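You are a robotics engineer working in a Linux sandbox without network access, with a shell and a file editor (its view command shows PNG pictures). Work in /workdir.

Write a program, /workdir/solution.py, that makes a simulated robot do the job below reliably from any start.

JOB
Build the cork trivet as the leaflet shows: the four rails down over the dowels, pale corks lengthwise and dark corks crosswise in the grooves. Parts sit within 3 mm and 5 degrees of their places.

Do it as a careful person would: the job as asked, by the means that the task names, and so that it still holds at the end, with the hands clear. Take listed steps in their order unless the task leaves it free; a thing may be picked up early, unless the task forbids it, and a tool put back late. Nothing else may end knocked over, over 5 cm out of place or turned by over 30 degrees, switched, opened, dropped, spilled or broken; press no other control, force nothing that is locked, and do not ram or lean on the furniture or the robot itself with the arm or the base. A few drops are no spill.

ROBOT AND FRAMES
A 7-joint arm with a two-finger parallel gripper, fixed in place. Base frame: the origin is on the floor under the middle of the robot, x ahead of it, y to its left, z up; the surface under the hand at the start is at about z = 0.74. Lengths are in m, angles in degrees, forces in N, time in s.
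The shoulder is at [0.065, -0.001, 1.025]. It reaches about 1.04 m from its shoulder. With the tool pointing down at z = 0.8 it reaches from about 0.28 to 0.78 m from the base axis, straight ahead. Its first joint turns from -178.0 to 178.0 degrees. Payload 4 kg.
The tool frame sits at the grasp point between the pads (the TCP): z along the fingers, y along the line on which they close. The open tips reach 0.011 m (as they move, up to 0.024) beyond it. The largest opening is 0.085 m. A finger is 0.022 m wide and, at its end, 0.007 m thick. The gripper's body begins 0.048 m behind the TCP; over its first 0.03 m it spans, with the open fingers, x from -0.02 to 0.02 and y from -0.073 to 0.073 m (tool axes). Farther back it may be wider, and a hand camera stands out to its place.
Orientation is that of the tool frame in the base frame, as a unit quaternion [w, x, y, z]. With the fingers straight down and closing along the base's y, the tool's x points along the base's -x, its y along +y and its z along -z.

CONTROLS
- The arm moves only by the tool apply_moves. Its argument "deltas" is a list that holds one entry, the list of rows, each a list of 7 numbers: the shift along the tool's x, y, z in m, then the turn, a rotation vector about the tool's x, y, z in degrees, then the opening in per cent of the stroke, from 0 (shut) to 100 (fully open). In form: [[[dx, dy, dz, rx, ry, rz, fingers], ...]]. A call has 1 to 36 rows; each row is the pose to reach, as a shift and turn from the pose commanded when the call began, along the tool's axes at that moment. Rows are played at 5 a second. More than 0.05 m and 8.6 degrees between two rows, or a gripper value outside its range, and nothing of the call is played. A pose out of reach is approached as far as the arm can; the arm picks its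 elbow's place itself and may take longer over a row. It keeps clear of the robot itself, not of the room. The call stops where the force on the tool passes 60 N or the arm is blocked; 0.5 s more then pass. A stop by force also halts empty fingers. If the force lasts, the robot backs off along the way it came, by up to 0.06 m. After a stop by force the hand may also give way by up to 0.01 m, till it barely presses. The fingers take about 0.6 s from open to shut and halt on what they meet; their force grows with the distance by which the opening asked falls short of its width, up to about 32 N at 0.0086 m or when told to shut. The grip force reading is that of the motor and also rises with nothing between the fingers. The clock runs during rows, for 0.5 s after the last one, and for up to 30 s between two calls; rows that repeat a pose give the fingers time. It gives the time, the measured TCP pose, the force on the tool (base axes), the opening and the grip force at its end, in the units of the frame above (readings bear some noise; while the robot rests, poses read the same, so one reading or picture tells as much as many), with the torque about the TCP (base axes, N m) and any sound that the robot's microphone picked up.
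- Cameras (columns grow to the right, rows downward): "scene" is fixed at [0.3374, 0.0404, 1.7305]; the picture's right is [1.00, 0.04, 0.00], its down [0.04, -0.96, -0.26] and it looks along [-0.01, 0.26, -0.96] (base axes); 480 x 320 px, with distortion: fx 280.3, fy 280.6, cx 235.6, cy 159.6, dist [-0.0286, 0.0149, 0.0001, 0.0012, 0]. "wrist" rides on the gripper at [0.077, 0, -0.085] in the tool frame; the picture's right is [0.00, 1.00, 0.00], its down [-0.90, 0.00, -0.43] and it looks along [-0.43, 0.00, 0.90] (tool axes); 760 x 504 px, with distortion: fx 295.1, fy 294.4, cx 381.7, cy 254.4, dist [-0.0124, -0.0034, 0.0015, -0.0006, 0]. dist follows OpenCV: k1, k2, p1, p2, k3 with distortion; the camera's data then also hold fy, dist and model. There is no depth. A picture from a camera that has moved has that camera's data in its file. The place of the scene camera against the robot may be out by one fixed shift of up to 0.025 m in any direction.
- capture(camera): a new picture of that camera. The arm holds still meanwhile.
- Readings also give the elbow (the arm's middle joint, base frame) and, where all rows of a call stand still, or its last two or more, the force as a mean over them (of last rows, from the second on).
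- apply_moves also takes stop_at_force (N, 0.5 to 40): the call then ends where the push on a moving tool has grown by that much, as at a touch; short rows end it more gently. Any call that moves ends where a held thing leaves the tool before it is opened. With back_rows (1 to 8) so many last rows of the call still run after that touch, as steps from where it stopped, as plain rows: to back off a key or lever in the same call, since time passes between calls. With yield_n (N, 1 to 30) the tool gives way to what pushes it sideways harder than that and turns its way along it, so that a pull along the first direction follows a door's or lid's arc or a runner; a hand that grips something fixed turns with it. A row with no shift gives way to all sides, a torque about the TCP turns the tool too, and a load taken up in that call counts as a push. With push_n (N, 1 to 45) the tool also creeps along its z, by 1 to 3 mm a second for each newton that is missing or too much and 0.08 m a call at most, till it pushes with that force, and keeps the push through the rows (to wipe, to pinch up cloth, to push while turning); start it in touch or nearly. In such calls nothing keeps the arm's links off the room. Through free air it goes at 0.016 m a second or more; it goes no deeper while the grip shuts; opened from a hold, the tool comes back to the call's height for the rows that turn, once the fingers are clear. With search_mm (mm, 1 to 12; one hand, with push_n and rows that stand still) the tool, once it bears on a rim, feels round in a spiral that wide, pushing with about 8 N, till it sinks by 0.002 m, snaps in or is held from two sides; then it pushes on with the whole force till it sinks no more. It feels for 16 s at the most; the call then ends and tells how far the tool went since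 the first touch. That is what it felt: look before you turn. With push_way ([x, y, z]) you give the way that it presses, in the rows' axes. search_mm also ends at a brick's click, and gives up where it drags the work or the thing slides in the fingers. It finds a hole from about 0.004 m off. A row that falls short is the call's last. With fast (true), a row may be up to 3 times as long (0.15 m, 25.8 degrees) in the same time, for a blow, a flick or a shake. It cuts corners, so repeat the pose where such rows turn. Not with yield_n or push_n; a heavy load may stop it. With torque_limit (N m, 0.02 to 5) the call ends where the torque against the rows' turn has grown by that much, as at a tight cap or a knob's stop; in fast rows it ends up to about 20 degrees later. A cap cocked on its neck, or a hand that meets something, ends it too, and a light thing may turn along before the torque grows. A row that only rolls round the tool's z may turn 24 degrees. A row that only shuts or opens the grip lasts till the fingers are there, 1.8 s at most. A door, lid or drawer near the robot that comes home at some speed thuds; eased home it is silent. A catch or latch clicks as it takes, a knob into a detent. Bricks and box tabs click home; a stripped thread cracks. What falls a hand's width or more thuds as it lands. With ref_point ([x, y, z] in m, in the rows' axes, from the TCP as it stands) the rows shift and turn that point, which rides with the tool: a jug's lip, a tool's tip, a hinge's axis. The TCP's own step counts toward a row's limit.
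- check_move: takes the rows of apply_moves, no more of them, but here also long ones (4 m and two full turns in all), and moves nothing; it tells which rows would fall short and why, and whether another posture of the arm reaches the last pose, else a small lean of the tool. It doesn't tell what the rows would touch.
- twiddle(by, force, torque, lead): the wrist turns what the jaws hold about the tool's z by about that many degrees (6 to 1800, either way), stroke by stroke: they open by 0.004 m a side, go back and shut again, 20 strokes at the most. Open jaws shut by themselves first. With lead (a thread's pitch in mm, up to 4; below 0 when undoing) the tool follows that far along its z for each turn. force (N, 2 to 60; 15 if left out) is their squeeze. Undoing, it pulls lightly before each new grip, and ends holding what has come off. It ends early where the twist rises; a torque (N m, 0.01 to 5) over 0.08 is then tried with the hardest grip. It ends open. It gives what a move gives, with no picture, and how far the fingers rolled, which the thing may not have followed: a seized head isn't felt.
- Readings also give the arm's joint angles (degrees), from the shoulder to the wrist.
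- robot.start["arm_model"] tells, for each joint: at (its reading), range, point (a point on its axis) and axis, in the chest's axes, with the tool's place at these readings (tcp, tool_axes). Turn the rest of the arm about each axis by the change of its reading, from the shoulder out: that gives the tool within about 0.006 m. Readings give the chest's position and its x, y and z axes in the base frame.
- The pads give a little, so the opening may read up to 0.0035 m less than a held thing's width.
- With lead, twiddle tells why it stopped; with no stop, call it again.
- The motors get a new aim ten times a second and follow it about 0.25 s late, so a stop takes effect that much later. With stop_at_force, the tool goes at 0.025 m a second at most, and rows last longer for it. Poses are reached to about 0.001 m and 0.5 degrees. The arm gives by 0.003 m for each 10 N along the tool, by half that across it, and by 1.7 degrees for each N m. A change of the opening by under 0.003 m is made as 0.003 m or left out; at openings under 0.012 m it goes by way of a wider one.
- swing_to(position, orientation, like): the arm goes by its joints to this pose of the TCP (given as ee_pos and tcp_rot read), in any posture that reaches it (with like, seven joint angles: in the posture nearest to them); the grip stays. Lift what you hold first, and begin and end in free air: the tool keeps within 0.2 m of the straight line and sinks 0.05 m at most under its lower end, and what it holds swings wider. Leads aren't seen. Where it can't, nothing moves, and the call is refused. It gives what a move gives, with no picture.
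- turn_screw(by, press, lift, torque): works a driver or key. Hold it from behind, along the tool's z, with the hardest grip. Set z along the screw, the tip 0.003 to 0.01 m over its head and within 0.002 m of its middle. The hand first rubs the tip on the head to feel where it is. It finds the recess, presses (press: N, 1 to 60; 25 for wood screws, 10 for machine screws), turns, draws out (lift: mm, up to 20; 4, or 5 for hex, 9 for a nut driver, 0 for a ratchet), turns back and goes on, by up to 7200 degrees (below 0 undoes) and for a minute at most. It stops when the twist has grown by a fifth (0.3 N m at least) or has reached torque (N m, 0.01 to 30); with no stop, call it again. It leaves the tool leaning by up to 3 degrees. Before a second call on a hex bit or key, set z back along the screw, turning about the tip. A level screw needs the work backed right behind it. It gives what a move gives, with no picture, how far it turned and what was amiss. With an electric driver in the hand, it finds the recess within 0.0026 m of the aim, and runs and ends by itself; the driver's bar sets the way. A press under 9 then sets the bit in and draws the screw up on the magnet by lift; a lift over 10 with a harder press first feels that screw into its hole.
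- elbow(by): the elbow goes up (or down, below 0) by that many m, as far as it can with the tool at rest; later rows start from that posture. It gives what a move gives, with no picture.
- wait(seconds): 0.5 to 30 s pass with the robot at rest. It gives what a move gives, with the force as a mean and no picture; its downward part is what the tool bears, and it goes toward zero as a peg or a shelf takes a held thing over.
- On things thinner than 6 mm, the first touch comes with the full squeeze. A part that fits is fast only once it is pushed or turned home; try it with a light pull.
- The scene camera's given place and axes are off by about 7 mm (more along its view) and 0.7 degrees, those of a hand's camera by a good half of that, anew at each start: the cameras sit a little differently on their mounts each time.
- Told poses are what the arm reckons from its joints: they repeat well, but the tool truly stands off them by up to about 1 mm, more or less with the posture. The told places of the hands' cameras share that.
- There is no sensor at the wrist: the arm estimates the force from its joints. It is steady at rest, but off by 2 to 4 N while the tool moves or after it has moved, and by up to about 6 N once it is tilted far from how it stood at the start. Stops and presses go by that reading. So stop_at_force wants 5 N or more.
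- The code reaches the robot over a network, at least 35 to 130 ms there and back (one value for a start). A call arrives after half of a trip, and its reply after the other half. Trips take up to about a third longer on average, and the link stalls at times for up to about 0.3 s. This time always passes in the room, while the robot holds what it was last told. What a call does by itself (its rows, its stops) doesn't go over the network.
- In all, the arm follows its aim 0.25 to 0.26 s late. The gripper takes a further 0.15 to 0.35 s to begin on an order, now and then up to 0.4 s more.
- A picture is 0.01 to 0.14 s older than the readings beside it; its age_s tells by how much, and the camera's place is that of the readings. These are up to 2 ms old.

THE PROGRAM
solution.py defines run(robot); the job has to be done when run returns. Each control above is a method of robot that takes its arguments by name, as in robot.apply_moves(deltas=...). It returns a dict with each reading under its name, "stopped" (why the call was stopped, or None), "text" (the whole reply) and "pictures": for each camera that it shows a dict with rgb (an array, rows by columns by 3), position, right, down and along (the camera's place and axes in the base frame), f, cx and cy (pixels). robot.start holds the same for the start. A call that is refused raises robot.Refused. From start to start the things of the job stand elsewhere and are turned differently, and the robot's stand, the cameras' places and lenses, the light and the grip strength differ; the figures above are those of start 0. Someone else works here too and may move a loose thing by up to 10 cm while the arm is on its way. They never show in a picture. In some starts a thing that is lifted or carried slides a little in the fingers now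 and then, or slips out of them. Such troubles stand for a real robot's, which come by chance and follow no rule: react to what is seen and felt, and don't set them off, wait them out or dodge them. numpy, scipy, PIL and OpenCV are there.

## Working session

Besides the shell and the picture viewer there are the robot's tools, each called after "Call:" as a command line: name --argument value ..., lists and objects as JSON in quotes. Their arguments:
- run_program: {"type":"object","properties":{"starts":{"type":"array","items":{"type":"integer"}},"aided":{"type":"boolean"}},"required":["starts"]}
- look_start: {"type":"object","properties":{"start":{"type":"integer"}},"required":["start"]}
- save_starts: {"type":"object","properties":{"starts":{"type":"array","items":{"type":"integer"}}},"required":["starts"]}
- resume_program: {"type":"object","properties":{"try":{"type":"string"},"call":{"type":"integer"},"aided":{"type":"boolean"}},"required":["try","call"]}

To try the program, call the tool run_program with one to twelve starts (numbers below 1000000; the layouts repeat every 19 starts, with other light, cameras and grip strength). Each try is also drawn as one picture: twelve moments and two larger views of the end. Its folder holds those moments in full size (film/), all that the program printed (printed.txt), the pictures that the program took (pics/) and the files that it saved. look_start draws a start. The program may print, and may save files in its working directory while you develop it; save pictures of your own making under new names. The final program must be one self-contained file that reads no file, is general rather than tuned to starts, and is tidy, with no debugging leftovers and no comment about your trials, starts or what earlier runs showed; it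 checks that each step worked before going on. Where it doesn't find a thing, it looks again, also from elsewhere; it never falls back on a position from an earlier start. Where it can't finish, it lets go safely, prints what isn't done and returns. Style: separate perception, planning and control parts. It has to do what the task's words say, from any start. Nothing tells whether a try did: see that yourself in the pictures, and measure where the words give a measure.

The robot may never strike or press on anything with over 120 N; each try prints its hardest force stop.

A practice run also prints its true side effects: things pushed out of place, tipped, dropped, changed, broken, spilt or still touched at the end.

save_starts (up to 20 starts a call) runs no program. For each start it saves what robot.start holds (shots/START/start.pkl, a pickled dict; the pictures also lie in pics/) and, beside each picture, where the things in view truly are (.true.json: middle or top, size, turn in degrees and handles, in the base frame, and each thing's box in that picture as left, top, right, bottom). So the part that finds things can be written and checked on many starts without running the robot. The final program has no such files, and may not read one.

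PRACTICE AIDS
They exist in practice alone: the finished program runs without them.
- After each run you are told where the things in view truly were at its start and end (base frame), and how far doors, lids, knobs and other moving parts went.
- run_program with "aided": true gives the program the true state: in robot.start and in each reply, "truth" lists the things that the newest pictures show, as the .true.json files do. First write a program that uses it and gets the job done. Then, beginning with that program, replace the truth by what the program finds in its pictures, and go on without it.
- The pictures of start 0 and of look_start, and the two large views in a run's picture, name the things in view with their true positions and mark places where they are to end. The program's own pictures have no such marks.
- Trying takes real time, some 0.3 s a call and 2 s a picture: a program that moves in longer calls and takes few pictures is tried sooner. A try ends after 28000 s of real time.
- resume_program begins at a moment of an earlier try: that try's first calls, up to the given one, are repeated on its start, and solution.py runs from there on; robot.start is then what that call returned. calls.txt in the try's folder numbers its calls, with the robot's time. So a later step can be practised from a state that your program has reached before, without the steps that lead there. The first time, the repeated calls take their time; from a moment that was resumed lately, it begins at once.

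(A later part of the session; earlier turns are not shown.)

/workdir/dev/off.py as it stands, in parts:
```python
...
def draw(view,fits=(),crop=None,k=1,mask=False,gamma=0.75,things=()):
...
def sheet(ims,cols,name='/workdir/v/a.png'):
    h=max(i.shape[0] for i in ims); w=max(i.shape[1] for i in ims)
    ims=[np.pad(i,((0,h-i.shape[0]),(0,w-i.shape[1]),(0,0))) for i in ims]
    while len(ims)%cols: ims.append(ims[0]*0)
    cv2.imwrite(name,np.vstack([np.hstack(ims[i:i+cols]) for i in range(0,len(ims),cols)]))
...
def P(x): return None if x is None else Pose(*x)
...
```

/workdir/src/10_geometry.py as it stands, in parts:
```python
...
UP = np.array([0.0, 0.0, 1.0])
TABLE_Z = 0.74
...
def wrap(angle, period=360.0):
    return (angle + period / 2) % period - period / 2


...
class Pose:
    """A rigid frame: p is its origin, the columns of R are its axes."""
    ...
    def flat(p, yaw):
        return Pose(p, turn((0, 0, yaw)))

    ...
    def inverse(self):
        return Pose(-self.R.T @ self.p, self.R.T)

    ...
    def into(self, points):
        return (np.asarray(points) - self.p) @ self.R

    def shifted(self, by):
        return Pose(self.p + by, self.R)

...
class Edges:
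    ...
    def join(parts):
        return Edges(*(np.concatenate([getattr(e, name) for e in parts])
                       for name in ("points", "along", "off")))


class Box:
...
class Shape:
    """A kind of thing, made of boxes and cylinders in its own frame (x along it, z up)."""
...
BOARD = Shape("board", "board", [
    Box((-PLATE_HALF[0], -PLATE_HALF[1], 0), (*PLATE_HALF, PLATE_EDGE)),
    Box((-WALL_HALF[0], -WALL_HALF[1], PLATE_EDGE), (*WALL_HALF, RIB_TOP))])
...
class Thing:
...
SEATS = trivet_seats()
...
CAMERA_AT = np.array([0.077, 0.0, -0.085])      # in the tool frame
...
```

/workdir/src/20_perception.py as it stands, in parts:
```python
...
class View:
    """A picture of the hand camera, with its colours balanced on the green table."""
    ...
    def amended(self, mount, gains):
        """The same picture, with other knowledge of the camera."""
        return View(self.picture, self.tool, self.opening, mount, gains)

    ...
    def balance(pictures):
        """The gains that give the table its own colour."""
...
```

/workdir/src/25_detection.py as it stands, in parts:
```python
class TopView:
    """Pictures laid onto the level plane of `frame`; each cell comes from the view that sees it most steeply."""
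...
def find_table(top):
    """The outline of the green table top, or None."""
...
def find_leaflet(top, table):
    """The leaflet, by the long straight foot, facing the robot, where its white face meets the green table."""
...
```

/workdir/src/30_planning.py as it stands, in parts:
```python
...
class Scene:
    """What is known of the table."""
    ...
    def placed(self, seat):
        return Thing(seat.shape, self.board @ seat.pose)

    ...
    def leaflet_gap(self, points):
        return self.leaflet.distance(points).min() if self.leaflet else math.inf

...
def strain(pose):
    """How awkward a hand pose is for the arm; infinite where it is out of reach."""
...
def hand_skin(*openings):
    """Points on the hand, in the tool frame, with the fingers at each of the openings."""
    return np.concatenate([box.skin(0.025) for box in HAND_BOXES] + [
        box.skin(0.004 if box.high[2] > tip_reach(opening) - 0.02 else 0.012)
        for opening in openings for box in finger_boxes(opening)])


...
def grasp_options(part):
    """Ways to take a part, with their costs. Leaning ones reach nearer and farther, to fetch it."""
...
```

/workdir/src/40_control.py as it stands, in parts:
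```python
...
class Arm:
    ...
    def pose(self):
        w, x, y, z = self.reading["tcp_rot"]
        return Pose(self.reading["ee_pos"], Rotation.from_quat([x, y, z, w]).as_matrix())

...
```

```bash
cd /workdir && cat src/40_control.py && grep -n "def find_leaflet" -A48 src/25_detection.py; ls runs/043_start1038 runs/043_start1038/film
```

```text
# ======================================================================================
# Control
# ======================================================================================

CARRY_LEVEL = TABLE_Z + 0.047    # that finger tips and held parts stay above between places


class Trouble(Exception):
    """A step did not work; the message says what was seen or felt."""


class Arm:
    """Moves the hand through base-frame poses and keeps its newest readings."""

    def __init__(self, robot):
        self.robot, self.reading = robot, robot.start
        self.order, self.grasp = MAX_OPENING, None
        self.mount, self.gains = Pose(), None

    @property
    def pose(self):
        w, x, y, z = self.reading["tcp_rot"]
        return Pose(self.reading["ee_pos"], Rotation.from_quat([x, y, z, w]).as_matrix())

    @property
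    def opening(self):
        return self.reading["grip_width"]

    def look(self):
        reply = self.robot.capture(camera="wrist")
        self.note(reply)
        return View(reply["pictures"]["wrist"], self.pose, self.opening, self.mount, self.gains)

    def held(self):
        return [Thing(self.grasp.shape, self.pose @ self.grasp.hold)] if self.grasp else []

    def note(self, reply):
        """Takes in a reply, and tells when the fingers have lost their part."""
        self.reading = {**self.reading, **reply}
        if self.grasp and ("left the tool" in (reply["stopped"] or "") or self.opening < self.grasp.width - 0.008):
            shape, self.grasp = self.grasp.shape, None
            raise Trouble(f"the {shape.name} slipped out of the fingers")

    def play(self, poses, **options):
        """Goes through the poses, unless a touch that was asked for ends the move."""
        percent = float(np.clip(100 * self.order / MAX_OPENING, 0, 100))
        while poses:
            base, rows = self.pose, []
            for pose in poses[:36]:
                step = base.step_to(pose)
                if rows and np.linalg.norm(step[3:]) > 165:
                    break
                rows.append([*map(float, step), percent])
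            poses = poses[len(rows):]
            try:
                self.note(self.robot.apply_moves(deltas=[rows], **options))
            except self.robot.Refused as refusal:
                raise Trouble(f"a move was refused: {refusal}") from refusal
            if self.reading["stopped"] and options:
                return
            if self.reading["stopped"] or "out of reach" in self.reading["text"]:
                raise Trouble(f"a move was not completed: {self.reading['stopped'] or 'out of reach'}")

    def move(self, goal, stride=0.02):
        self.play(along_path(straight_path(self.pose, goal), stride))

    def rise(self, by):
        self.move(self.pose.shifted(UP * by), 0.015)

    def rise_to(self, height):
        if self.pose.p[2] < height - 0.002:
            self.rise(height - self.pose.p[2])

    def feel(self, goal, force=8.0, way=-UP):
        """Lines up with the goal, then goes that way to it until something is touched; gives what is left to go."""
        first = max(0.0, (goal.p - self.pose.p) @ way - 0.005)
        poses = along_path(straight_path(self.pose, goal.shifted(-way * first)), 0.02)
        poses += [goal.shifted(-way * left) for left in np.linspace(first, 0, 1 + math.ceil(first / 0.004))[1:]]
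        self.play(poses, stop_at_force=force)
        return (goal.p - self.pose.p) @ way

    def wiggle(self, goal, along):
        """Eases down to the goal with small strokes, so that a held part finds its way in; gives what is left to go."""
        height, across = self.pose.p[2] - goal.p[2], np.cross(UP, along)
        self.play([goal.shifted(UP * height * (1 - t) + 0.002 * math.sin(6 * math.pi * t) * along
                                + 0.0008 * math.sin(2 * math.pi * t) * across) for t in np.linspace(0, 1, 25)[1:]] + [goal])
        return self.pose.p[2] - goal.p[2]

    def travel(self, goal, scene):
        """Takes the hand, and what it holds, over the things on the table and round the leaflet."""
        skin = hand_skin(round(self.opening, 2), self.order)
        if self.grasp:
            skin = np.concatenate([skin, self.grasp.hold.out(self.grasp.shape.skin)])
        height = CARRY_LEVEL + max(-(skin @ pose.R.T)[:, 2].min() for pose in (self.pose, goal))
        paths = plan_route(self.pose, goal, height, skin, scene)
        self.play([pose for path in paths for pose in along_path(path, 0.02 if self.grasp else 0.04)])

    def grip(self, opening):
        self.order = opening
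        self.play([self.pose])
        return self.opening

    def release(self, opening):
        self.grasp = None
        self.grip(opening)

    def raise_elbow(self):
        if abs(self.reading["joint angles"][2]) > 20:
            with contextlib.suppress(self.robot.Refused):
                self.note(self.robot.elbow(by=0.2))

    def swing(self, goal):
        """Goes by the joints, into the plain elbow-up posture."""
        x, y, z, w = map(float, Rotation.from_matrix(goal.R).as_quat())
        try:
            self.note(self.robot.swing_to(position=goal.p.tolist(), orientation=[w, x, y, z],
                                          like=[float(angle) for angle in plain_posture(goal)]))
        except self.robot.Refused:
            return False
        return not self.reading["stopped"]
91:def find_leaflet(top, table):
92-    """The leaflet, by the long straight foot, facing the robot, where its white face meets the green table."""
93-    evidence = top.like("paper") * top.within(table, -0.02) - top.like("table")
94-    away = unit((top.points - SHOULDER)[..., :2])
95-
96-    def score_at(angle):
97-        face, front = (top.stencil(LEAFLET_WIDTH, 0.012, angle, side * 0.008) for side in (1, -1))
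98-        facing = away @ direction(top.frame.yaw + angle + 90)[:2] > 0.55
99-        return facing * cv2.filter2D(evidence, -1, (face - front) / (2 * face.sum()), borderType=cv2.BORDER_CONSTANT)
100-
101-    feet = top.peaks(score_at, np.arange(0, 360, 2.0), 0.65, 0.03)
102-    return Thing(LEAFLET, feet[0].nudged((0, 0, 0, -LEAFLET_LEAN, 0, 0))) if feet else None
103-
104-
105-def board_places(top, table):
106-    """Where wooden rectangles of the board's size lie on the table, best first."""
107-    places = top.rectangles(top.like("wood") * top.within(table), BOARD.length, BOARD.width, 0.5)
108-    return [Pose.flat((*place.p[:2], TABLE_Z), place.yaw) for place in places[:3]]
109-
110-
111-def find_board(views, near, table, sigmas, seated=(), others=()):
112-    """The board's best fit round about a pose in any one of the views, or None. A bare board is tried both ways round."""
113-    fits = []
114-    for view in views:
115-        for place in board_places(TopView([view], near.shifted(UP * RIB_TOP), (0.28, 0.28), 0.002, others), table):
116-            for half_turn in (0, 180)[:1 if seated else 2]:
117-                guess = Pose.flat(place.p, near.yaw + wrap(place.yaw - near.yaw, 180) + half_turn)
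118-                fits.append(fit_board(view, guess, sigmas, 0.01, seated, others))
119-    return max(fits, key=lambda fit: fit.support, default=None)
120-
121-
122-def find_room(top, parts):
123-    """For each cell, how far it is from anything but bare table and the rails that lie on it."""
124-    free = top.like("table") > 0.5
125-    for part in parts:
126-        if part.shape in RAILS and part.is_on_table():
127-            free |= top.within(part.skin, 0.012)
128-    free = cv2.morphologyEx(free.astype(np.uint8), cv2.MORPH_CLOSE, np.ones((3, 3)))
129-    return cv2.distanceTransform(free, cv2.DIST_L2, 5) * top.cell
130-
131-
132-def colour_along(view, part, stations, others=()):
133-    """How much the line of a part's top has the part's colour, at those of the stations that are in sight."""
134-    axis = part.pose.R[:, 0]
135-    top = part.on_axis(stations) + (UP - axis * axis[2]) * part.shape.width / 2
136-    return likeness(part.shape.material, view.sample(view.soft, view.project(top)[None]))[0, view.sees(top, others)]
137-
138-
139-def has_colour(view, part, others=()):
runs/043_start1038:
calls.txt
film
film.png
pics
printed.txt
solution.py

runs/043_start1038/film:
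00_0s.png
01_31s.png
02_61s.png
03_88s.png
04_133s.png
05_182s.png
06_242s.png
07_301s.png
08_375s.png
09_465s.png
10_605s.png
11_742s.png
```

```bash
cd /workdir && ls dev && cat dev/hooks.py && cat dev/mkresume.py && cat dev/ed.py && cat dev/off.py && head -60 runs/043_start1038/calls.txt | cut -c1-200 && ls runs/043_start1038/pics | head -80 | tr '\n' ' '
```

```text
boardmoves.py
check.py
col.py
corkins.py
ed.py
ends.py
exp1.py
exp2.py
exp_drop.py
exp_resume.py
exp_tip.py
exp_win.py
final_v1.py
final_v2.py
final_v3.py
geo.py
heldcork.py
heldstats.py
hooks.py
lib0.py
lint.py
measure.py
mkresume.py
off.py
replay.py
t1.py
t10.py
t11.py
t12.py
t13.py
t14.py
t15.py
t16.py
t17.py
t18.py
t19.py
t2.py
t20.py
t21.py
t22.py
t23.py
t24.py
t25.py
t26.py
t27.py
t3.py
t4.py
t5.py
t6.py
t7.py
t8.py
t9.py
tr.sh


# ---- development hooks
import pickle as _pk, time as _time, traceback as _tb
_T=open('trace.txt','w'); _R=[None]; _depth=[0]
def tr(*a): print('%4d'%(_R[0].n if _R[0] else 0),' '*_depth[0],*a,file=_T,flush=True)
def mm(step): return np.round(np.r_[np.array(step[:3])*1e3,step[3:]],2).tolist()
class Recorder:
    def __init__(s, robot):
        s._r=robot; s.start=robot.start; s.Refused=robot.Refused; s.log=[]; s.n=0; s.truth=robot.start.get('truth'); _R[0]=s
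        s.log.append(('start',{}, {k:v for k,v in robot.start.items() if k!='pictures'})); s.states={}
    def __getattr__(s,name):
        def call(**kw):
            s.n+=1
            try: r=getattr(s._r,name)(**kw)
            except s.Refused as e:
                s.log.append((name,kw,str(e))); tr('REFUSED',name,e); raise
            if r.get('truth'): s.truth=r['truth']
            s.log.append((name,kw,{k:v for k,v in r.items() if k!='pictures'}))
            extra=[l for l in r['text'].split('\n') if not l.startswith(('t:','ee_pos','tcp_rot','ft_','grip_','joint','elbow','chest','taken'))]
            if name=='capture':
                j=getattr(s,'job',None)
                if j: s.states[s.n]=snapshot(j)
                tr('capture')
            elif name!='check_move':
                tr(name,len(kw['deltas'][0]) if 'deltas' in kw else '','t=%.0f'%r['t'],r['ee_pos'],'j',np.round(r['joint angles']).astype(int).tolist(),'g',r['grip_width'],'F',r['ft_force'],*([str(r['stopped'])[:60],extra] if r['stopped'] or extra else []))
            return r
        return call
    def save(s): _pk.dump(s.log,open('log.pkl','wb')); _pk.dump(s.states,open('states.pkl','wb'))
def snapshot(j):
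    P=lambda p: None if p is None else (p.p,p.R)
    return dict(mount=P(j.arm.mount),gains=j.arm.gains,board=P(j.scene.board),seated=[SEATS.index(x) for x in j.scene.seated],table=j.scene.table,
                leaflet=P(j.scene.leaflet.pose) if j.scene.leaflet else None,loose=[(x.shape.name,P(x.pose)) for x in j.scene.loose],
                held=(j.arm.grasp.shape.name,P(j.arm.grasp.hold)) if j.arm.grasp else None,stack=[f.name for f in _tb.extract_stack() if f.name in vars(Job)])
def _wrap(owner,name,show=None,quiet=False):
    f=owner[name] if isinstance(owner,dict) else getattr(owner,name)
    def g(*a,**k):
        t=_time.process_time()
        if not show: tr('>',name)
        _depth[0]+=1; _Q[0]+=quiet
        try: r=f(*a,**k)
        except Trouble as e: tr('!!',name,e); raise
        finally: _depth[0]-=1; _Q[0]-=quiet
        if show and not _Q[0]: tr(name,show(r,*a,**k),'(%.2fs)'%(_time.process_time()-t))
        return r
    owner.__setitem__(name,g) if isinstance(owner,dict) else setattr(owner,name,g)
_Q=[0]
def _fit(r,ref): return 'None' if r is None else '%.2f/%.2f %s'%(r.lengthwise,r.crosswise,mm(ref.step_to(r.pose)))
def _thing(t): return '%s %s %.0f up%s'%(t.shape.name,np.round(t.pose.p,4).tolist(),t.pose.yaw,np.round(t.pose.R[2],2).tolist())
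for _n in list(vars(Job)):
    if not _n.startswith('_') and _n not in('step','run','sight_board','sight_hold','is_done'): _wrap(Job,_n)
_G=globals()
_wrap(_G,'fit_part',lambda r,v,s,g,*a,**k: s.name+' '+_fit(r,g))
_wrap(_G,'fit_board',lambda r,v,g,*a,**k: _fit(r,g))
_wrap(_G,'find_board',lambda r,v,g,*a,**k: _fit(r,g),True)
for _n in('fit_level','fit_propped'): _wrap(_G,_n,lambda r,v,p,*a,**k: '%.2f/%.2f '%(r.lengthwise,r.crosswise)+_thing(Thing(p.shape,r.pose)),True)
_wrap(_G,'find_strays',lambda r,v,t,w,s,*a,**k: s.name+''.join(' | '+_thing(t) for t in r),True)
_wrap(_G,'find_parts',lambda r,*a,**k: ''.join('\n          '+_thing(t) for t in r),True)
_wrap(_G,'find_leaflet',lambda r,*a,**k: r and _thing(r))
_wrap(_G,'calibrate',lambda r,*a,**k: (mm(Pose().step_to(r[0])),r[1].p.round(4).tolist(),round(r[1].yaw,2),r[2]))
_wrap(_G,'plan_grasp',lambda r,*a,**k: r and (r.hand.p.round(4).tolist(),'lean',lean_of(r.hand).round().tolist(),'tw %.0f'%twist_of(r.hand),r.opening,r.final,r.roll_over))
_wrap(_G,'plan_rest',lambda r,*a,**k: r and (r.p.round(4).tolist(),'lean',lean_of(r).round().tolist(),'tw %.0f'%twist_of(r)))
_wrap(_G,'choose_part',lambda r,*a,**k: r and _thing(r),True)
_wrap(_G,'on_dowels',lambda r,p,s: (r,mm(s.pose.step_to(p))))
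_wrap(_G,'fit_held',lambda r,v,s,e: (s.name,r and mm(e.step_to(r))))
_G['is_seated']=(lambda f: lambda v,s,o: (_Q.__setitem__(0,_Q[0]+1),r:=f(v,s,o),_Q.__setitem__(0,_Q[0]-1),r is False and 'doubted' in [f.name for f in _tb.extract_stack()] and tr('NOT SEATED',_thing(s)),r)[-1])(is_seated)
_wrap(Arm,'feel',lambda r,*a,**k: 'left %.4f'%r)
def run(robot):
    robot=Recorder(robot)
    try:
        robot.job=Job(robot); exp(robot.job) if 'exp' in _G else robot.job.run()
    finally: robot.save()
_wrap(Arm,'wiggle',lambda r,*a,**k: 'left %.4f'%r)
"""mkresume.py RUN CALL [extra python run before job.run()] : writes dev/exp_resume.py that restores the job's state"""
import sys,pickle,base64
st=pickle.load(open('/workdir/runs/%s/states.pkl'%sys.argv[1],'rb'))[int(sys.argv[2])]
open('/workdir/dev/exp_resume.py','w').write('''

def exp(job):
    import base64
    t=_pk.loads(base64.b64decode(%r)); P=lambda x: Pose(*x); N={s.name:s for s in PARTS}
    job.arm.mount,job.arm.gains,job.calibrated=P(t['mount']),t['gains'],True
    job.scene=Scene(t['table'],Thing(LEAFLET,P(t['leaflet'])),P(t['board']),[SEATS[i] for i in t['seated']],[Thing(N[a],P(b)) for a,b in t['loose']])
    %s
    job.run()
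'''%(base64.b64encode(pickle.dumps(st)),sys.argv[3] if len(sys.argv)>3 else 'pass'))
import os; os.chdir('/workdir')
def sub(f,a,b,n=1):
    f=[x for x in ('src/'+g for g in os.listdir('src')) if x.startswith('src/'+f)][0] if f.isdigit() else f
    s=open(f).read(); assert a in s,(f,a); open(f,'w').write(s.replace(a,b,n))
def swap(f,start,end,new):
    """replace from `start` up to (not including) `end`"""
    f=[x for x in ('src/'+g for g in os.listdir('src')) if x.startswith('src/'+f)][0]
    s=open(f).read(); i=s.index(start); j=s.index(end,i+1) if end else len(s); open(f,'w').write(s[:i]+new+s[j:])
"""offline helpers"""
import sys,glob,json,pickle,os
exec(''.join(open(f).read() for f in sorted(glob.glob('/workdir/src/*.py'))))
np.set_printoptions(linewidth=200,suppress=True,precision=3)
def mm(step): return np.round(np.r_[np.array(step[:3])*1e3,step[3:]],2).tolist()
class Run:
    def __init__(s,d,mount=None):
        s.d=d if d.startswith('/') else '/workdir/runs/'+d; s.log=pickle.load(open(s.d+'/log.pkl','rb')); s.mount=mount or Pose(); s.gains=None
        s.caps=[i for i,l in enumerate(s.log) if l[0]=='capture']
        fs=sorted(glob.glob(s.d+'/pics/*.json'),key=lambda f:int(os.path.basename(f).split('_')[0]))
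        fs=[f[:-5] for f in fs if not os.path.basename(f).startswith('000') and 'true' not in f]
        s.files=dict(zip(s.caps[::-1],fs[::-1])); s.files[0]=s.d+'/pics/000_wrist'
    def pic(s,n):
        p=json.load(open(s.files[n]+'.json'))
        for k in('position','right','down','along','dist'): p[k]=np.array(p[k])
        p['rgb']=cv2.imread(s.files[n]+'.png')[:,:,::-1].copy(); return p
    def reading(s,n):
        while not(isinstance(s.log[n][2],dict) and 'ee_pos' in s.log[n][2]): n-=1
        return s.log[n][2]
    def view(s,n):
        r=s.reading(n); w,x,y,z=r['tcp_rot']
        v=View(s.pic(n),Pose(r['ee_pos'],Rotation.from_quat([x,y,z,w]).as_matrix()),r['grip_width'],s.mount,s.gains)
        if s.gains is None: s.gains=v.gains
        return v
def draw(view,fits=(),crop=None,k=1,mask=False,gamma=0.75,things=()):
    im=np.clip((np.clip(view.picture['rgb']*view.gains,0,255)/255.)**gamma*255,0,255).astype(np.uint8)[:,:,::-1].copy()
    if mask: im[view.clear<.5]=(im[view.clear<.5]*.6+np.array([80,0,0])).astype(np.uint8)
    x0,y0=0,0
    if crop: x0,y0,w,h=crop; im=im[y0:y0+h,x0:x0+w]
    im=cv2.resize(im,None,fx=k,fy=k,interpolation=cv2.INTER_CUBIC)
    def dot(q,c,r=1): cv2.circle(im,(int(((q[0]-x0+.5)*k-.5)*16),int(((q[1]-y0+.5)*k-.5)*16)),int(16*r),c,-1,cv2.LINE_AA,4)
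    for f in fits:
        for m in f.matches:
            if not len(m.points) or m.view is not view: continue
            r=m.misses(f.pose)
            for q,p,e in zip(view.project(f.pose.out(m.points)),m.pixels,r):
                dot(q,(0,255,255) if abs(e)<1 else (255,0,255))
                if abs(e)>=1: dot(p,(0,0,255))
    for t in things:
        e=t.shape.outline(t.pose.into(view.camera.p))
        for q in view.project(t.pose.out(e.points)):
            if abs(q).max()<2000: dot(q,(255,255,0))
    return im
def sheet(ims,cols,name='/workdir/v/a.png'):
    h=max(i.shape[0] for i in ims); w=max(i.shape[1] for i in ims)
    ims=[np.pad(i,((0,h-i.shape[0]),(0,w-i.shape[1]),(0,0))) for i in ims]
    while len(ims)%cols: ims.append(ims[0]*0)
    cv2.imwrite(name,np.vstack([np.hstack(ims[i:i+cols]) for i in range(0,len(ims),cols)]))
NAMES={'long frame rail':LONG_RAIL,'short frame rail':SHORT_RAIL,'pale trivet cork':PALE_CORK,'dark trivet cork':DARK_CORK,'trivet board':BOARD}
def truths(R,calls):
    out=[]
    for n in calls:
        for t in R.log[n][2].get('truth',[]):
            if t['name'] in NAMES and not any(o.shape is NAMES[t['name']] and np.linalg.norm(o.pose.p-t['centre'])<.003 for o in out):
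                out.append(Thing(NAMES[t['name']],Pose.flat(t['centre'],t['yaw']+(90 if 'cork' in t['name'] else 0))))
    return out
def versus(p,T):
    c=[t for t in T if t.shape is p.shape]
    if not c: return None
    t=min(c,key=lambda t:np.linalg.norm(t.pose.p-p.pose.p))
    return np.round(np.r_[(p.pose.p-t.pose.p)*1e3,wrap(p.pose.yaw-t.pose.yaw,180)],1).tolist()
def P(x): return None if x is None else Pose(*x)
BYNAME={s.name:s for s in PARTS}
class Try(Run):
    """a traced job run: views carry the mount and gains of their moment"""
    def __init__(s,d):
        super().__init__(d); s.states=pickle.load(open(s.d+'/states.pkl','rb')); last=s.states[max(s.states)]
        s.mount=P(last['mount']); s.gains=last['gains']
    def scene(s,n):
        t=s.states[n]
        return Scene(t['table'],t['leaflet'] and Thing(LEAFLET,P(t['leaflet'])),P(t['board']),[SEATS[i] for i in t['seated']],[Thing(BYNAME[a],P(b)) for a,b in t['loose']])
    def held(s,n):
        h=s.states[n]['held']; return h and Thing(BYNAME[h[0]],s.view(n).tool@P(h[1]))
    def where(s,*names): return [n for n,t in s.states.items() if tuple(t['stack'][-len(names):])==names]
def around(view,point,w,h):
    c=view.project(np.asarray(point)); return (int(np.clip(c[0]-w/2,0,view.width-w)),int(np.clip(c[1]-h/2,0,view.height-h)),w,h)
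1 1.0 s apply_moves
2 4.4 s swing_to
3 5.2 s apply_moves
4 5.2 s capture
5 7.5 s apply_moves
6 7.5 s capture
7 9.9 s apply_moves
8 9.9 s capture
9 12.3 s apply_moves
10 12.3 s capture
11 14.7 s apply_moves
12 14.8 s capture
13 17.1 s apply_moves
14 17.2 s capture
15 19.4 s apply_moves
16 19.4 s capture
17 21.6 s apply_moves
18 21.7 s capture
19 30.7 s apply_moves
20 30.8 s capture
21 34.9 s apply_moves
22 35.0 s capture
23 36.4 s elbow
24 38.7 s apply_moves
25 38.7 s capture
26 40.7 s elbow
27 45.7 s apply_moves
28 45.7 s capture
29 48.3 s apply_moves
30 48.4 s capture
31 50.7 s apply_moves
32 50.8 s capture
33 53.4 s apply_moves
34 53.4 s capture
35 55.8 s apply_moves
36 55.9 s capture
37 58.4 s apply_moves
38 58.5 s capture
39 61.0 s apply_moves
40 61.1 s capture
41 70.5 s apply_moves
42 70.6 s capture
43 73.7 s elbow
44 75.9 s apply_moves
45 76.0 s capture
46 78.4 s apply_moves
47 78.5 s capture
48 80.7 s apply_moves
49 80.8 s capture
50 82.2 s elbow
51 84.5 s apply_moves
52 84.6 s capture
53 85.9 s elbow
54 88.4 s apply_moves
55 88.4 s capture
56 90.7 s elbow
57 105.0 s apply_moves
58 105.1 s capture
59 107.8 s apply_moves
60 107.8 s capture
000_scene.json 000_scene.png 000_wrist.json 000_wrist.png 005_wrist.json 005_wrist.png 007_wrist.json 007_wrist.png 009_wrist.json 009_wrist.png 012_wrist.json 012_wrist.png 014_wrist.json 014_wrist.png 016_wrist.json 016_wrist.png 019_wrist.json 019_wrist.png 021_wrist.json 021_wrist.png 024_wrist.json 024_wrist.png 026_wrist.json 026_wrist.png 030_wrist.json 030_wrist.png 034_wrist.json 034_wrist.png 036_wrist.json 036_wrist.png 039_wrist.json 039_wrist.png 041_wrist.json 041_wrist.png 044_wrist.json 044_wrist.png 046_wrist.json 046_wrist.png 049_wrist.json 049_wrist.png 052_wrist.json 052_wrist.png 056_wrist.json 056_wrist.png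 058_wrist.json 058_wrist.png 060_wrist.json 060_wrist.png 064_wrist.json 064_wrist.png 068_wrist.json 068_wrist.png 072_wrist.json 072_wrist.png 074_wrist.json 074_wrist.png 078_wrist.json 078_wrist.png 080_wrist.json 080_wrist.png 085_wrist.json 085_wrist.png 089_wrist.json 089_wrist.png 092_wrist.json 092_wrist.png 100_wrist.json 100_wrist.png 104_wrist.json 104_wrist.png 106_wrist.json 106_wrist.png 108_wrist.json 108_wrist.png 110_wrist.json 110_wrist.png 113_wrist.json 113_wrist.png 115_wrist.json 115_wrist.png 
```

View /workdir/runs/043_start1038/film/10_605s.png

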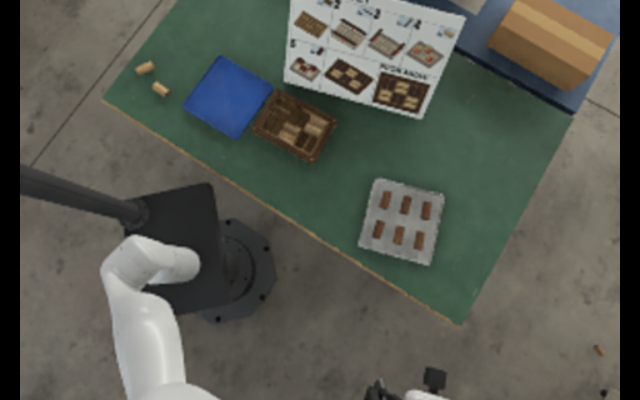

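```bash
cd /workdir && grep -n "class View" -A60 src/20_perception.py | head -110; cat runs/043_start1038/pics/005_wrist.json | head -50 | tr -d '\n '; echo; cat runs/043_start1038/pics/000_wrist.json | tr -d '\n '; ls shots | head; ls shots/*/pics | head
```

```text
34:class View:
35-    """A picture of the hand camera, with its colours balanced on the green table."""
36-
37-    def __init__(self, picture, tool, opening, mount, gains=None):
38-        self.picture, self.tool, self.opening = picture, tool, opening
39-        u, _, vt = np.linalg.svd(np.stack([picture[k] for k in ("right", "down", "along")], 1))
40-        self.told = Pose(picture["position"], u @ vt)
41-        self.camera = self.told @ mount
42-        self.gains = self.balance([picture]) if gains is None else gains
43-        self.height, self.width = picture["rgb"].shape[:2]
44-
45-    def amended(self, mount, gains):
46-        """The same picture, with other knowledge of the camera."""
47-        return View(self.picture, self.tool, self.opening, mount, gains)
48-
49-    @staticmethod
50-    def balance(pictures):
51-        """The gains that give the table its own colour."""
52-        softened = (cv2.GaussianBlur(np.asarray(picture["rgb"], np.float32), (0, 0), 2) for picture in pictures)
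53-        green = np.concatenate([soft[(soft[..., 1] > 1.15 * soft[..., 0]) & (soft[..., 1] > 1.05 * soft[..., 2])]
54-                                for soft in softened])
55-        if len(green) < 5000:
56-            return np.ones(3, np.float32)
57-        wanted = 105 * np.exp([TABLE_TINT[0], 0, -TABLE_TINT[1]])
58-        return ((wanted - 4) / np.median(green, axis=0)).astype(np.float32)
59-
60-    def blurred(self):
61-        return cv2.GaussianBlur(np.asarray(self.picture["rgb"], np.float32) * self.gains, (0, 0), 0.7)
62-
63-    @functools.cached_property
64-    def rgb(self):
65-        return self.blurred()
66-
67-    @property
68-    def soft(self):
69-        return cv2.GaussianBlur(self.blurred(), (0, 0), 1.1)
70-
71-    @functools.cached_property
72-    def clear(self):
73-        """1 where the hand does not hide the scene."""
74-        mask = np.ones((self.height, self.width), np.uint8)
75-        for box in finger_boxes(self.opening) + [PALM]:
76-            pixels = self.project(self.tool.out(box.corners))
77-            cv2.fillConvexPoly(mask, cv2.convexHull(np.clip(pixels, -5000, 5000).astype(np.int32)), 0)
78-        return cv2.erode(mask, np.ones((7, 7), np.uint8), borderValue=0).astype(np.float32)
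79-
80-    def project(self, points, camera=None):
81-        local = (camera or self.camera).into(points)
82-        depth = np.maximum(local[..., 2], 1e-3)
83-        x, y = local[..., 0] / depth, local[..., 1] / depth
84-        k1, k2, p1, p2, k3 = self.picture["dist"]
85-        r2 = np.minimum(x * x + y * y, 4.0)
86-        radial = 1 + r2 * (k1 + r2 * (k2 + r2 * k3))
87-        far = x * x + y * y > 4.0
88-        xd = np.where(far, x, x * radial + 2 * p1 * x * y + p2 * (r2 + 2 * x * x))
89-        yd = np.where(far, y, y * radial + p1 * (r2 + 2 * y * y) + 2 * p2 * x * y)
90-        return np.stack([self.picture["f"] * xd + self.picture["cx"],
91-                         self.picture["fy"] * yd + self.picture["cy"]], -1)
92-
93-    @staticmethod
94-    def sample(image, pixels):
{"position":[-0.0638,0.4635,1.1989],"right":[-0.2578,0.9663,0.0004],"down":[0.9372,0.2499,0.2435],"along":[0.2352,0.0632,-0.9699],"f":295.1,"cx":381.7,"cy":254.4,"fy":294.4,"dist":[-0.0124,-0.0034,0.0015,-0.0006,0],"model":"radial","age_s":0.028}
{"position":[0.339,0.2546,1.1706],"right":[0.0003,1.0,0.0001],"down":[0.9028,-0.0003,0.4301],"along":[0.4301,-0.0,-0.9028],"f":295.1,"cx":381.7,"cy":254.4,"fy":294.4,"dist":[-0.0124,-0.0034,0.0015,-0.0006,0],"model":"radial","age_s":0.034}0
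1
10
100
101
102
103
104
105
106
shots/0/pics:
000_scene.json
000_scene.png
000_scene.true.json
000_wrist.json
000_wrist.png
000_wrist.true.json

shots/1/pics:
000_scene.json
```

```bash
cd /workdir && cat > dev/t28.py <<'EOF'
exec(open('/workdir/dev/off.py').read())
d='/workdir/runs/043_start1038/pics/'
fs=sorted(f[:-5] for f in glob.glob(d+'*wrist.json'))
def load(f):
    p=json.load(open(f+'.json'))
    for k in('position','right','down','along','dist'): p[k]=np.array(p[k])
    p['rgb']=cv2.imread(f+'.png')[:,:,::-1].copy(); return p
a=math.asin(0.4301); CAM=Pose(CAMERA_AT,np.array([[0,1,0],[-math.cos(a),0,-math.sin(a)],[-math.sin(a),0,math.cos(a)]]).T)
def view(f,gains=None,opening=.085):
    p=load(f); c=Pose(p['position'],np.stack([p[k] for k in('right','down','along')],1))
    return View(p,c@CAM.inverse(),opening,Pose(),gains)
if __name__=='__main__':
    vs=[view(f) for f in fs[1:9]]; g=View.balance([v.picture for v in vs]); vs=[v.amended(Pose(),g) for v in vs]
    top=TopView(vs,Pose((0.3,0,TABLE_Z)),(0.7,1.0),0.004,[]); table=find_table(top); L=find_leaflet(top,table)
    print('leaflet',L.pose.p,L.pose.yaw)
    sc=Scene(table,L,Pose.flat((.441,.32,TABLE_Z),138.3))
    for h in (0,180):
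        sc.board=Pose.flat((.441,.32,TABLE_Z),138.3+h)
        print('board corners in leaflet foot frame',Pose.flat(L.pose.p,L.pose.yaw).into(sc.board.out(BOARD.corners[:8:2]))[:,:2].tolist())
        for s in SEATS:
            part=Thing(s.shape,Pose.flat((.4,0,TABLE_Z+s.shape.width/2),0))
            gr=min(grasp_options(part),key=lambda o:o[0])[1]
            out=[]
            for flip in(0,180):
                hand=sc.placed(s).pose@Pose.flat((0,0,.005),flip)@gr.hold.inverse()
                out.append('strain %5.2f gap %6.1f'%(strain(hand)+strain(hand.shifted(UP*.04)),1e3*sc.leaflet_gap(hand.out(hand_skin(gr.width)))))
            print(s.shape.name,sc.placed(s).pose.p[:2],*out,sep=' | ')
    print(len(fs))
    ims=[draw(v,things=[Thing(Shape('l','paper',[Box((-.21,0,0),(.21,.001,.28))]),L.pose)]) for v in vs[1:5]]
    sheet(ims,2)
EOF
python3 dev/t28.py
```

```text
leaflet [0.62  0.364 0.74 ] -28.0
board corners in leaflet foot frame [[-0.021420818226371575, -0.07529732169169594], [-0.05633076095644379, -0.21850366197934903], [-0.2184509797618943, -0.02726654566958853], [-0.25336092249196646, -0.17047288595724158]]
long rail | [0.485 0.369] | strain  0.61 gap   14.0 | strain  1.18 gap   10.3
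long rail | [0.397 0.271] | strain  0.54 gap  133.9 | strain  1.28 gap  130.3
short rail | [0.511 0.258] | strain  0.00 gap   68.9 | strain  9.33 gap  101.4
short rail | [0.371 0.382] | strain  0.00 gap   27.3 | strain   inf gap   65.5
pale cork | [0.51  0.314] | strain  0.00 gap   18.0 | strain 10.53 gap   60.8
pale cork | [0.492 0.293] | strain  0.00 gap   43.3 | strain 10.35 gap   86.1
pale cork | [0.432 0.31 ] | strain  0.00 gap   56.3 | strain 11.81 gap   99.1
pale cork | [0.413 0.289] | strain  0.00 gap   81.5 | strain 11.67 gap  124.4
pale cork | [0.427 0.388] | strain  0.00 gap   -6.7 | strain   inf gap   36.2
pale cork | [0.409 0.367] | strain  0.00 gap   18.6 | strain   inf gap   61.5
dark cork | [0.454 0.272] | strain  1.58 gap  103.1 | strain  0.46 gap  103.1
dark cork | [0.474 0.253] | strain  1.78 gap  109.3 | strain  0.39 gap  109.3
dark cork | [0.449 0.35 ] | strain  1.18 gap   40.2 | strain  0.67 gap   40.2
dark cork | [0.47  0.331] | strain  1.33 gap   46.4 | strain  0.58 gap   46.4
dark cork | [0.371 0.345] | strain  0.91 gap   78.5 | strain  0.88 gap   78.5
dark cork | [0.392 0.327] | strain  1.05 gap   84.6 | strain  0.76 gap   84.6
board corners in leaflet foot frame [[-0.25336092249196646, -0.17047288595724153], [-0.21845097976189423, -0.027266545669588502], [-0.05633076095644385, -0.21850366197934906], [-0.021420818226371548, -0.07529732169169598]]
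long rail | [0.397 0.271] | strain  1.28 gap  130.3 | strain  0.54 gap  133.9
long rail | [0.485 0.369] | strain  1.18 gap   10.3 | strain  0.61 gap   14.0
short rail | [0.371 0.382] | strain   inf gap   65.5 | strain  0.00 gap   27.3
short rail | [0.511 0.258] | strain  9.33 gap  101.4 | strain  0.00 gap   68.9
pale cork | [0.372 0.326] | strain   inf gap  112.2 | strain  0.00 gap   69.2
pale cork | [0.39  0.347] | strain   inf gap   86.7 | strain  0.00 gap   43.9
pale cork | [0.45 0.33] | strain 11.94 gap   73.8 | strain  0.00 gap   31.0
pale cork | [0.469 0.351] | strain   inf gap   48.5 | strain  0.00 gap    5.7
pale cork | [0.455 0.252] | strain  9.95 gap  136.7 | strain  0.00 gap   93.9
pale cork | [0.473 0.273] | strain 10.16 gap  111.4 | strain  0.00 gap   68.6
dark cork | [0.428 0.368] | strain  0.77 gap   34.0 | strain  1.04 gap   34.0
dark cork | [0.408 0.387] | strain  0.89 gap   27.9 | strain  0.91 gap   27.9
dark cork | [0.433 0.29 ] | strain  0.55 gap   96.9 | strain  1.39 gap   96.9
dark cork | [0.412 0.309] | strain  0.65 gap   90.8 | strain  1.21 gap   90.8
dark cork | [0.511 0.295] | strain  0.43 gap   58.7 | strain  1.67 gap   58.7
dark cork | [0.49  0.313] | strain  0.50 gap   52.5 | strain  1.49 gap   52.5
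136
```

View /workdir/v/a.png

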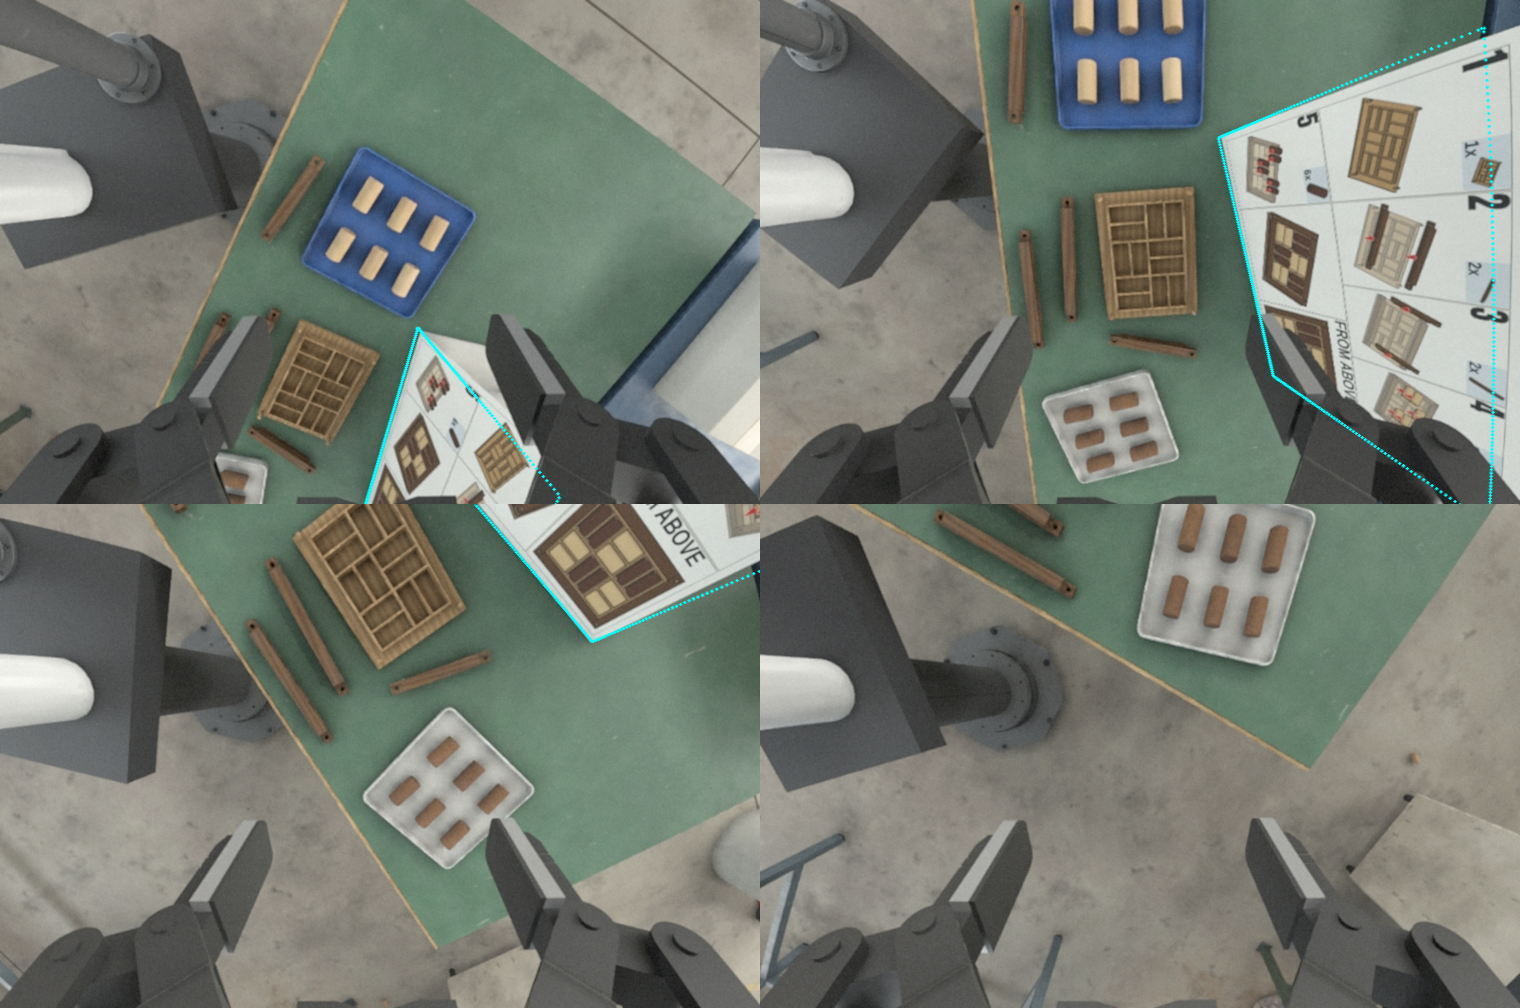

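```bash
cd /workdir && cat dev/boardmoves.py; python3 dev/boardmoves.py 2>&1 | tail -40; python3 - <<'EOF'
import pickle,glob
s=pickle.load(open('/workdir/shots/0/start.pkl','rb'))
for j in s['arm_model']['joints'] if 'joints' in s['arm_model'] else [s['arm_model']]: print(j)
print(len(glob.glob('/workdir/runs/*/states.pkl')))
EOF
```

```text
exec(open('/workdir/dev/off.py').read())
log=pickle.load(open('/workdir/runs/'+sys.argv[1]+'/log.pkl','rb')); last=None
for i,l in enumerate(log):
    if isinstance(l[2],dict):
        for t in l[2].get('truth') or []:
            if t['name']=='trivet board':
                c=(t['centre'],t['yaw'])
                if c!=last: print(i,c)
                last=c
Traceback (most recent call last):
  File "/workdir/dev/boardmoves.py", line 2, in <module>
    log=pickle.load(open('/workdir/runs/'+sys.argv[1]+'/log.pkl','rb')); last=None
                                          ~~~~~~~~^^^
IndexError: list index out of range
{'at': [78.54, 25.3, 1.38, 83.3, -0.64, 71.48, 102.96], 'range': [[-175.0, 175.0], [-126.0, 126.0], [-175.0, 175.0], [2.0, 145.0], [-175.0, 175.0], [-117.0, 117.0], [-175.0, 175.0]], 'point': [[0.06, 0.0, -0.1284], [0.0653, -0.0011, 0.0], [0.0894, 0.0858, 0.1902], [0.101, 0.1753, 0.3803], [0.1389, 0.3693, 0.3138], [0.1612, 0.4672, 0.2801], [0.1609, 0.467, 0.1126]], 'axis': [[0.0, 0.0, 1.0], [-0.9801, 0.1987, 0.0], [-0.0849, -0.4188, -0.9041], [-0.9755, 0.2199, -0.0103], [-0.2117, -0.9239, 0.3188], [-0.9747, 0.2235, 0.0004], [0.0006, 0.0011, 1.0]], 'slides': [False, False, False, False, False, False, False], 'tcp': [0.1608, 0.4669, -0.0294], 'tool_axes': [[-1.0, -0.0008, 0.0006], [-0.0008, 1.0, -0.0011], [-0.0006, -0.0011, -1.0]]}
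58
```

```bash
cd /workdir && cat > dev/t29.py <<'EOF'
"""board moves and leaflet distances in all logged tries"""
exec(open('/workdir/dev/off.py').read())
seen={}
for f in sorted(glob.glob('/workdir/runs/*/states.pkl')):
    st=pickle.load(open(f,'rb')); name=f.split('/')[-2]
    ts=[t for n,t in sorted(st.items()) if t['board'] is not None and t['leaflet'] is not None]
    if len(ts)<5 or 'start' not in name: continue
    n=int(''.join(c for c in name.split('start')[1] if c.isdigit()) or 0)
    a,b=P(ts[0]['board']),P(ts[-1]['board']); L=P(ts[-1]['leaflet']); F=Pose.flat(L.p,L.yaw)
    gap=lambda B:-F.into(B.out(BOARD.corners))[:,1].max()
    mv=np.linalg.norm((a.p-b.p)[:2])
    if mv>.02: print(name,'moved %.0f mm turned %.0f; gap %.0f -> %.0f'%(mv*1e3,wrap(b.yaw-a.yaw,180),gap(a)*1e3,gap(b)*1e3),[k for k,t in sorted(st.items()) if t['board'] is not None and np.linalg.norm((P(t['board']).p-a.p)[:2])>.02][:1])
    if 'resum' not in name: seen.setdefault(n%19,(ts[0]['board'],ts[-1]['leaflet'],ts[-1]['table'],round(gap(a)*1e3),name))
print(len(seen),{k:v[3:] for k,v in sorted(seen.items())})
pickle.dump(seen,open('/workdir/dev/layouts.pkl','wb'))
EOF
python3 dev/t29.py; ls runs | tr '\n' ' ' | cut -c1-3000
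```

```text
011_start2 moved 23 mm turned -5; gap 67 -> 98 [180]
011_start3 moved 45 mm turned 3; gap 87 -> 137 [244]
013_start3 moved 88 mm turned -5; gap 84 -> 90 [39]
018_start2 moved 62 mm turned 2; gap 75 -> 30 [29]
026_start36 moved 25 mm turned 2; gap 64 -> 54 [80]
032_start165 moved 57 mm turned -0; gap 116 -> 140 [37]
034_start182 moved 47 mm turned 16; gap 145 -> 92 [78]
19 {0: (117, '009_start0'), 1: (172, '011_start1'), 2: (67, '011_start2'), 3: (87, '011_start3'), 4: (103, '023_start23'), 5: (105, '023_start24'), 6: (98, '019_start6'), 7: (76, '020_start7'), 8: (101, '011_start8'), 9: (169, '020_start9'), 10: (67, '021_start29'), 11: (146, '020_start11'), 12: (57, '021_start31'), 13: (119, '024_start32'), 14: (119, '021_start33'), 15: (88, '021_start34'), 16: (54, '023_start35'), 17: (66, '024_start36'), 18: (89, '020_start18')}
002_start1 003_start3 004_start0 004_start3 005_start0 007_start2 008_start1 008_start13 008_start18 008_start5 008_start9 009_start0 010_start0 011_start1 011_start2 011_start3 011_start8 012_start1 013_start2 013_start3 014_start1 015_start1 016_start1 017_start2 018_start2 019_start3 019_start6 020_start11 020_start18 020_start7 020_start9 021_start27 021_start29 021_start31 021_start33 021_start34 021_start9 022_start18 022_start9 023_start23 023_start24 023_start35 024_start26 024_start32 024_start35 024_start36 025_start36 026_start36 030_start103 030_start122 030_start143 030_start157 031_start102 031_start132 031_start133 031_start142 031_start151 031_start158 032_start160 032_start165 032_start171 033_start173 033_start177 033_start182 034_start182 035_start182 036_start165 037_start1007 037_start1008 037_start1009 037_start1010 037_start1011 038_start1008 038_start1009 039_start1012 039_start1013 039_start1014 039_start1015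 039_start1016 040_start1017 040_start1018 040_start1019 040_start1020 040_start1021 041_start1022 041_start1023 041_start1024 041_start1025 041_start1026 041_start1027 041_start1028 041_start1029 041_start1030 042_start1031 042_start1032 042_start1033 042_start1034 042_start1035 042_start1036 043_start1037 043_start1038 043_start1039 043_start1040 043_start1041 043_start1042 043_start1043 
```

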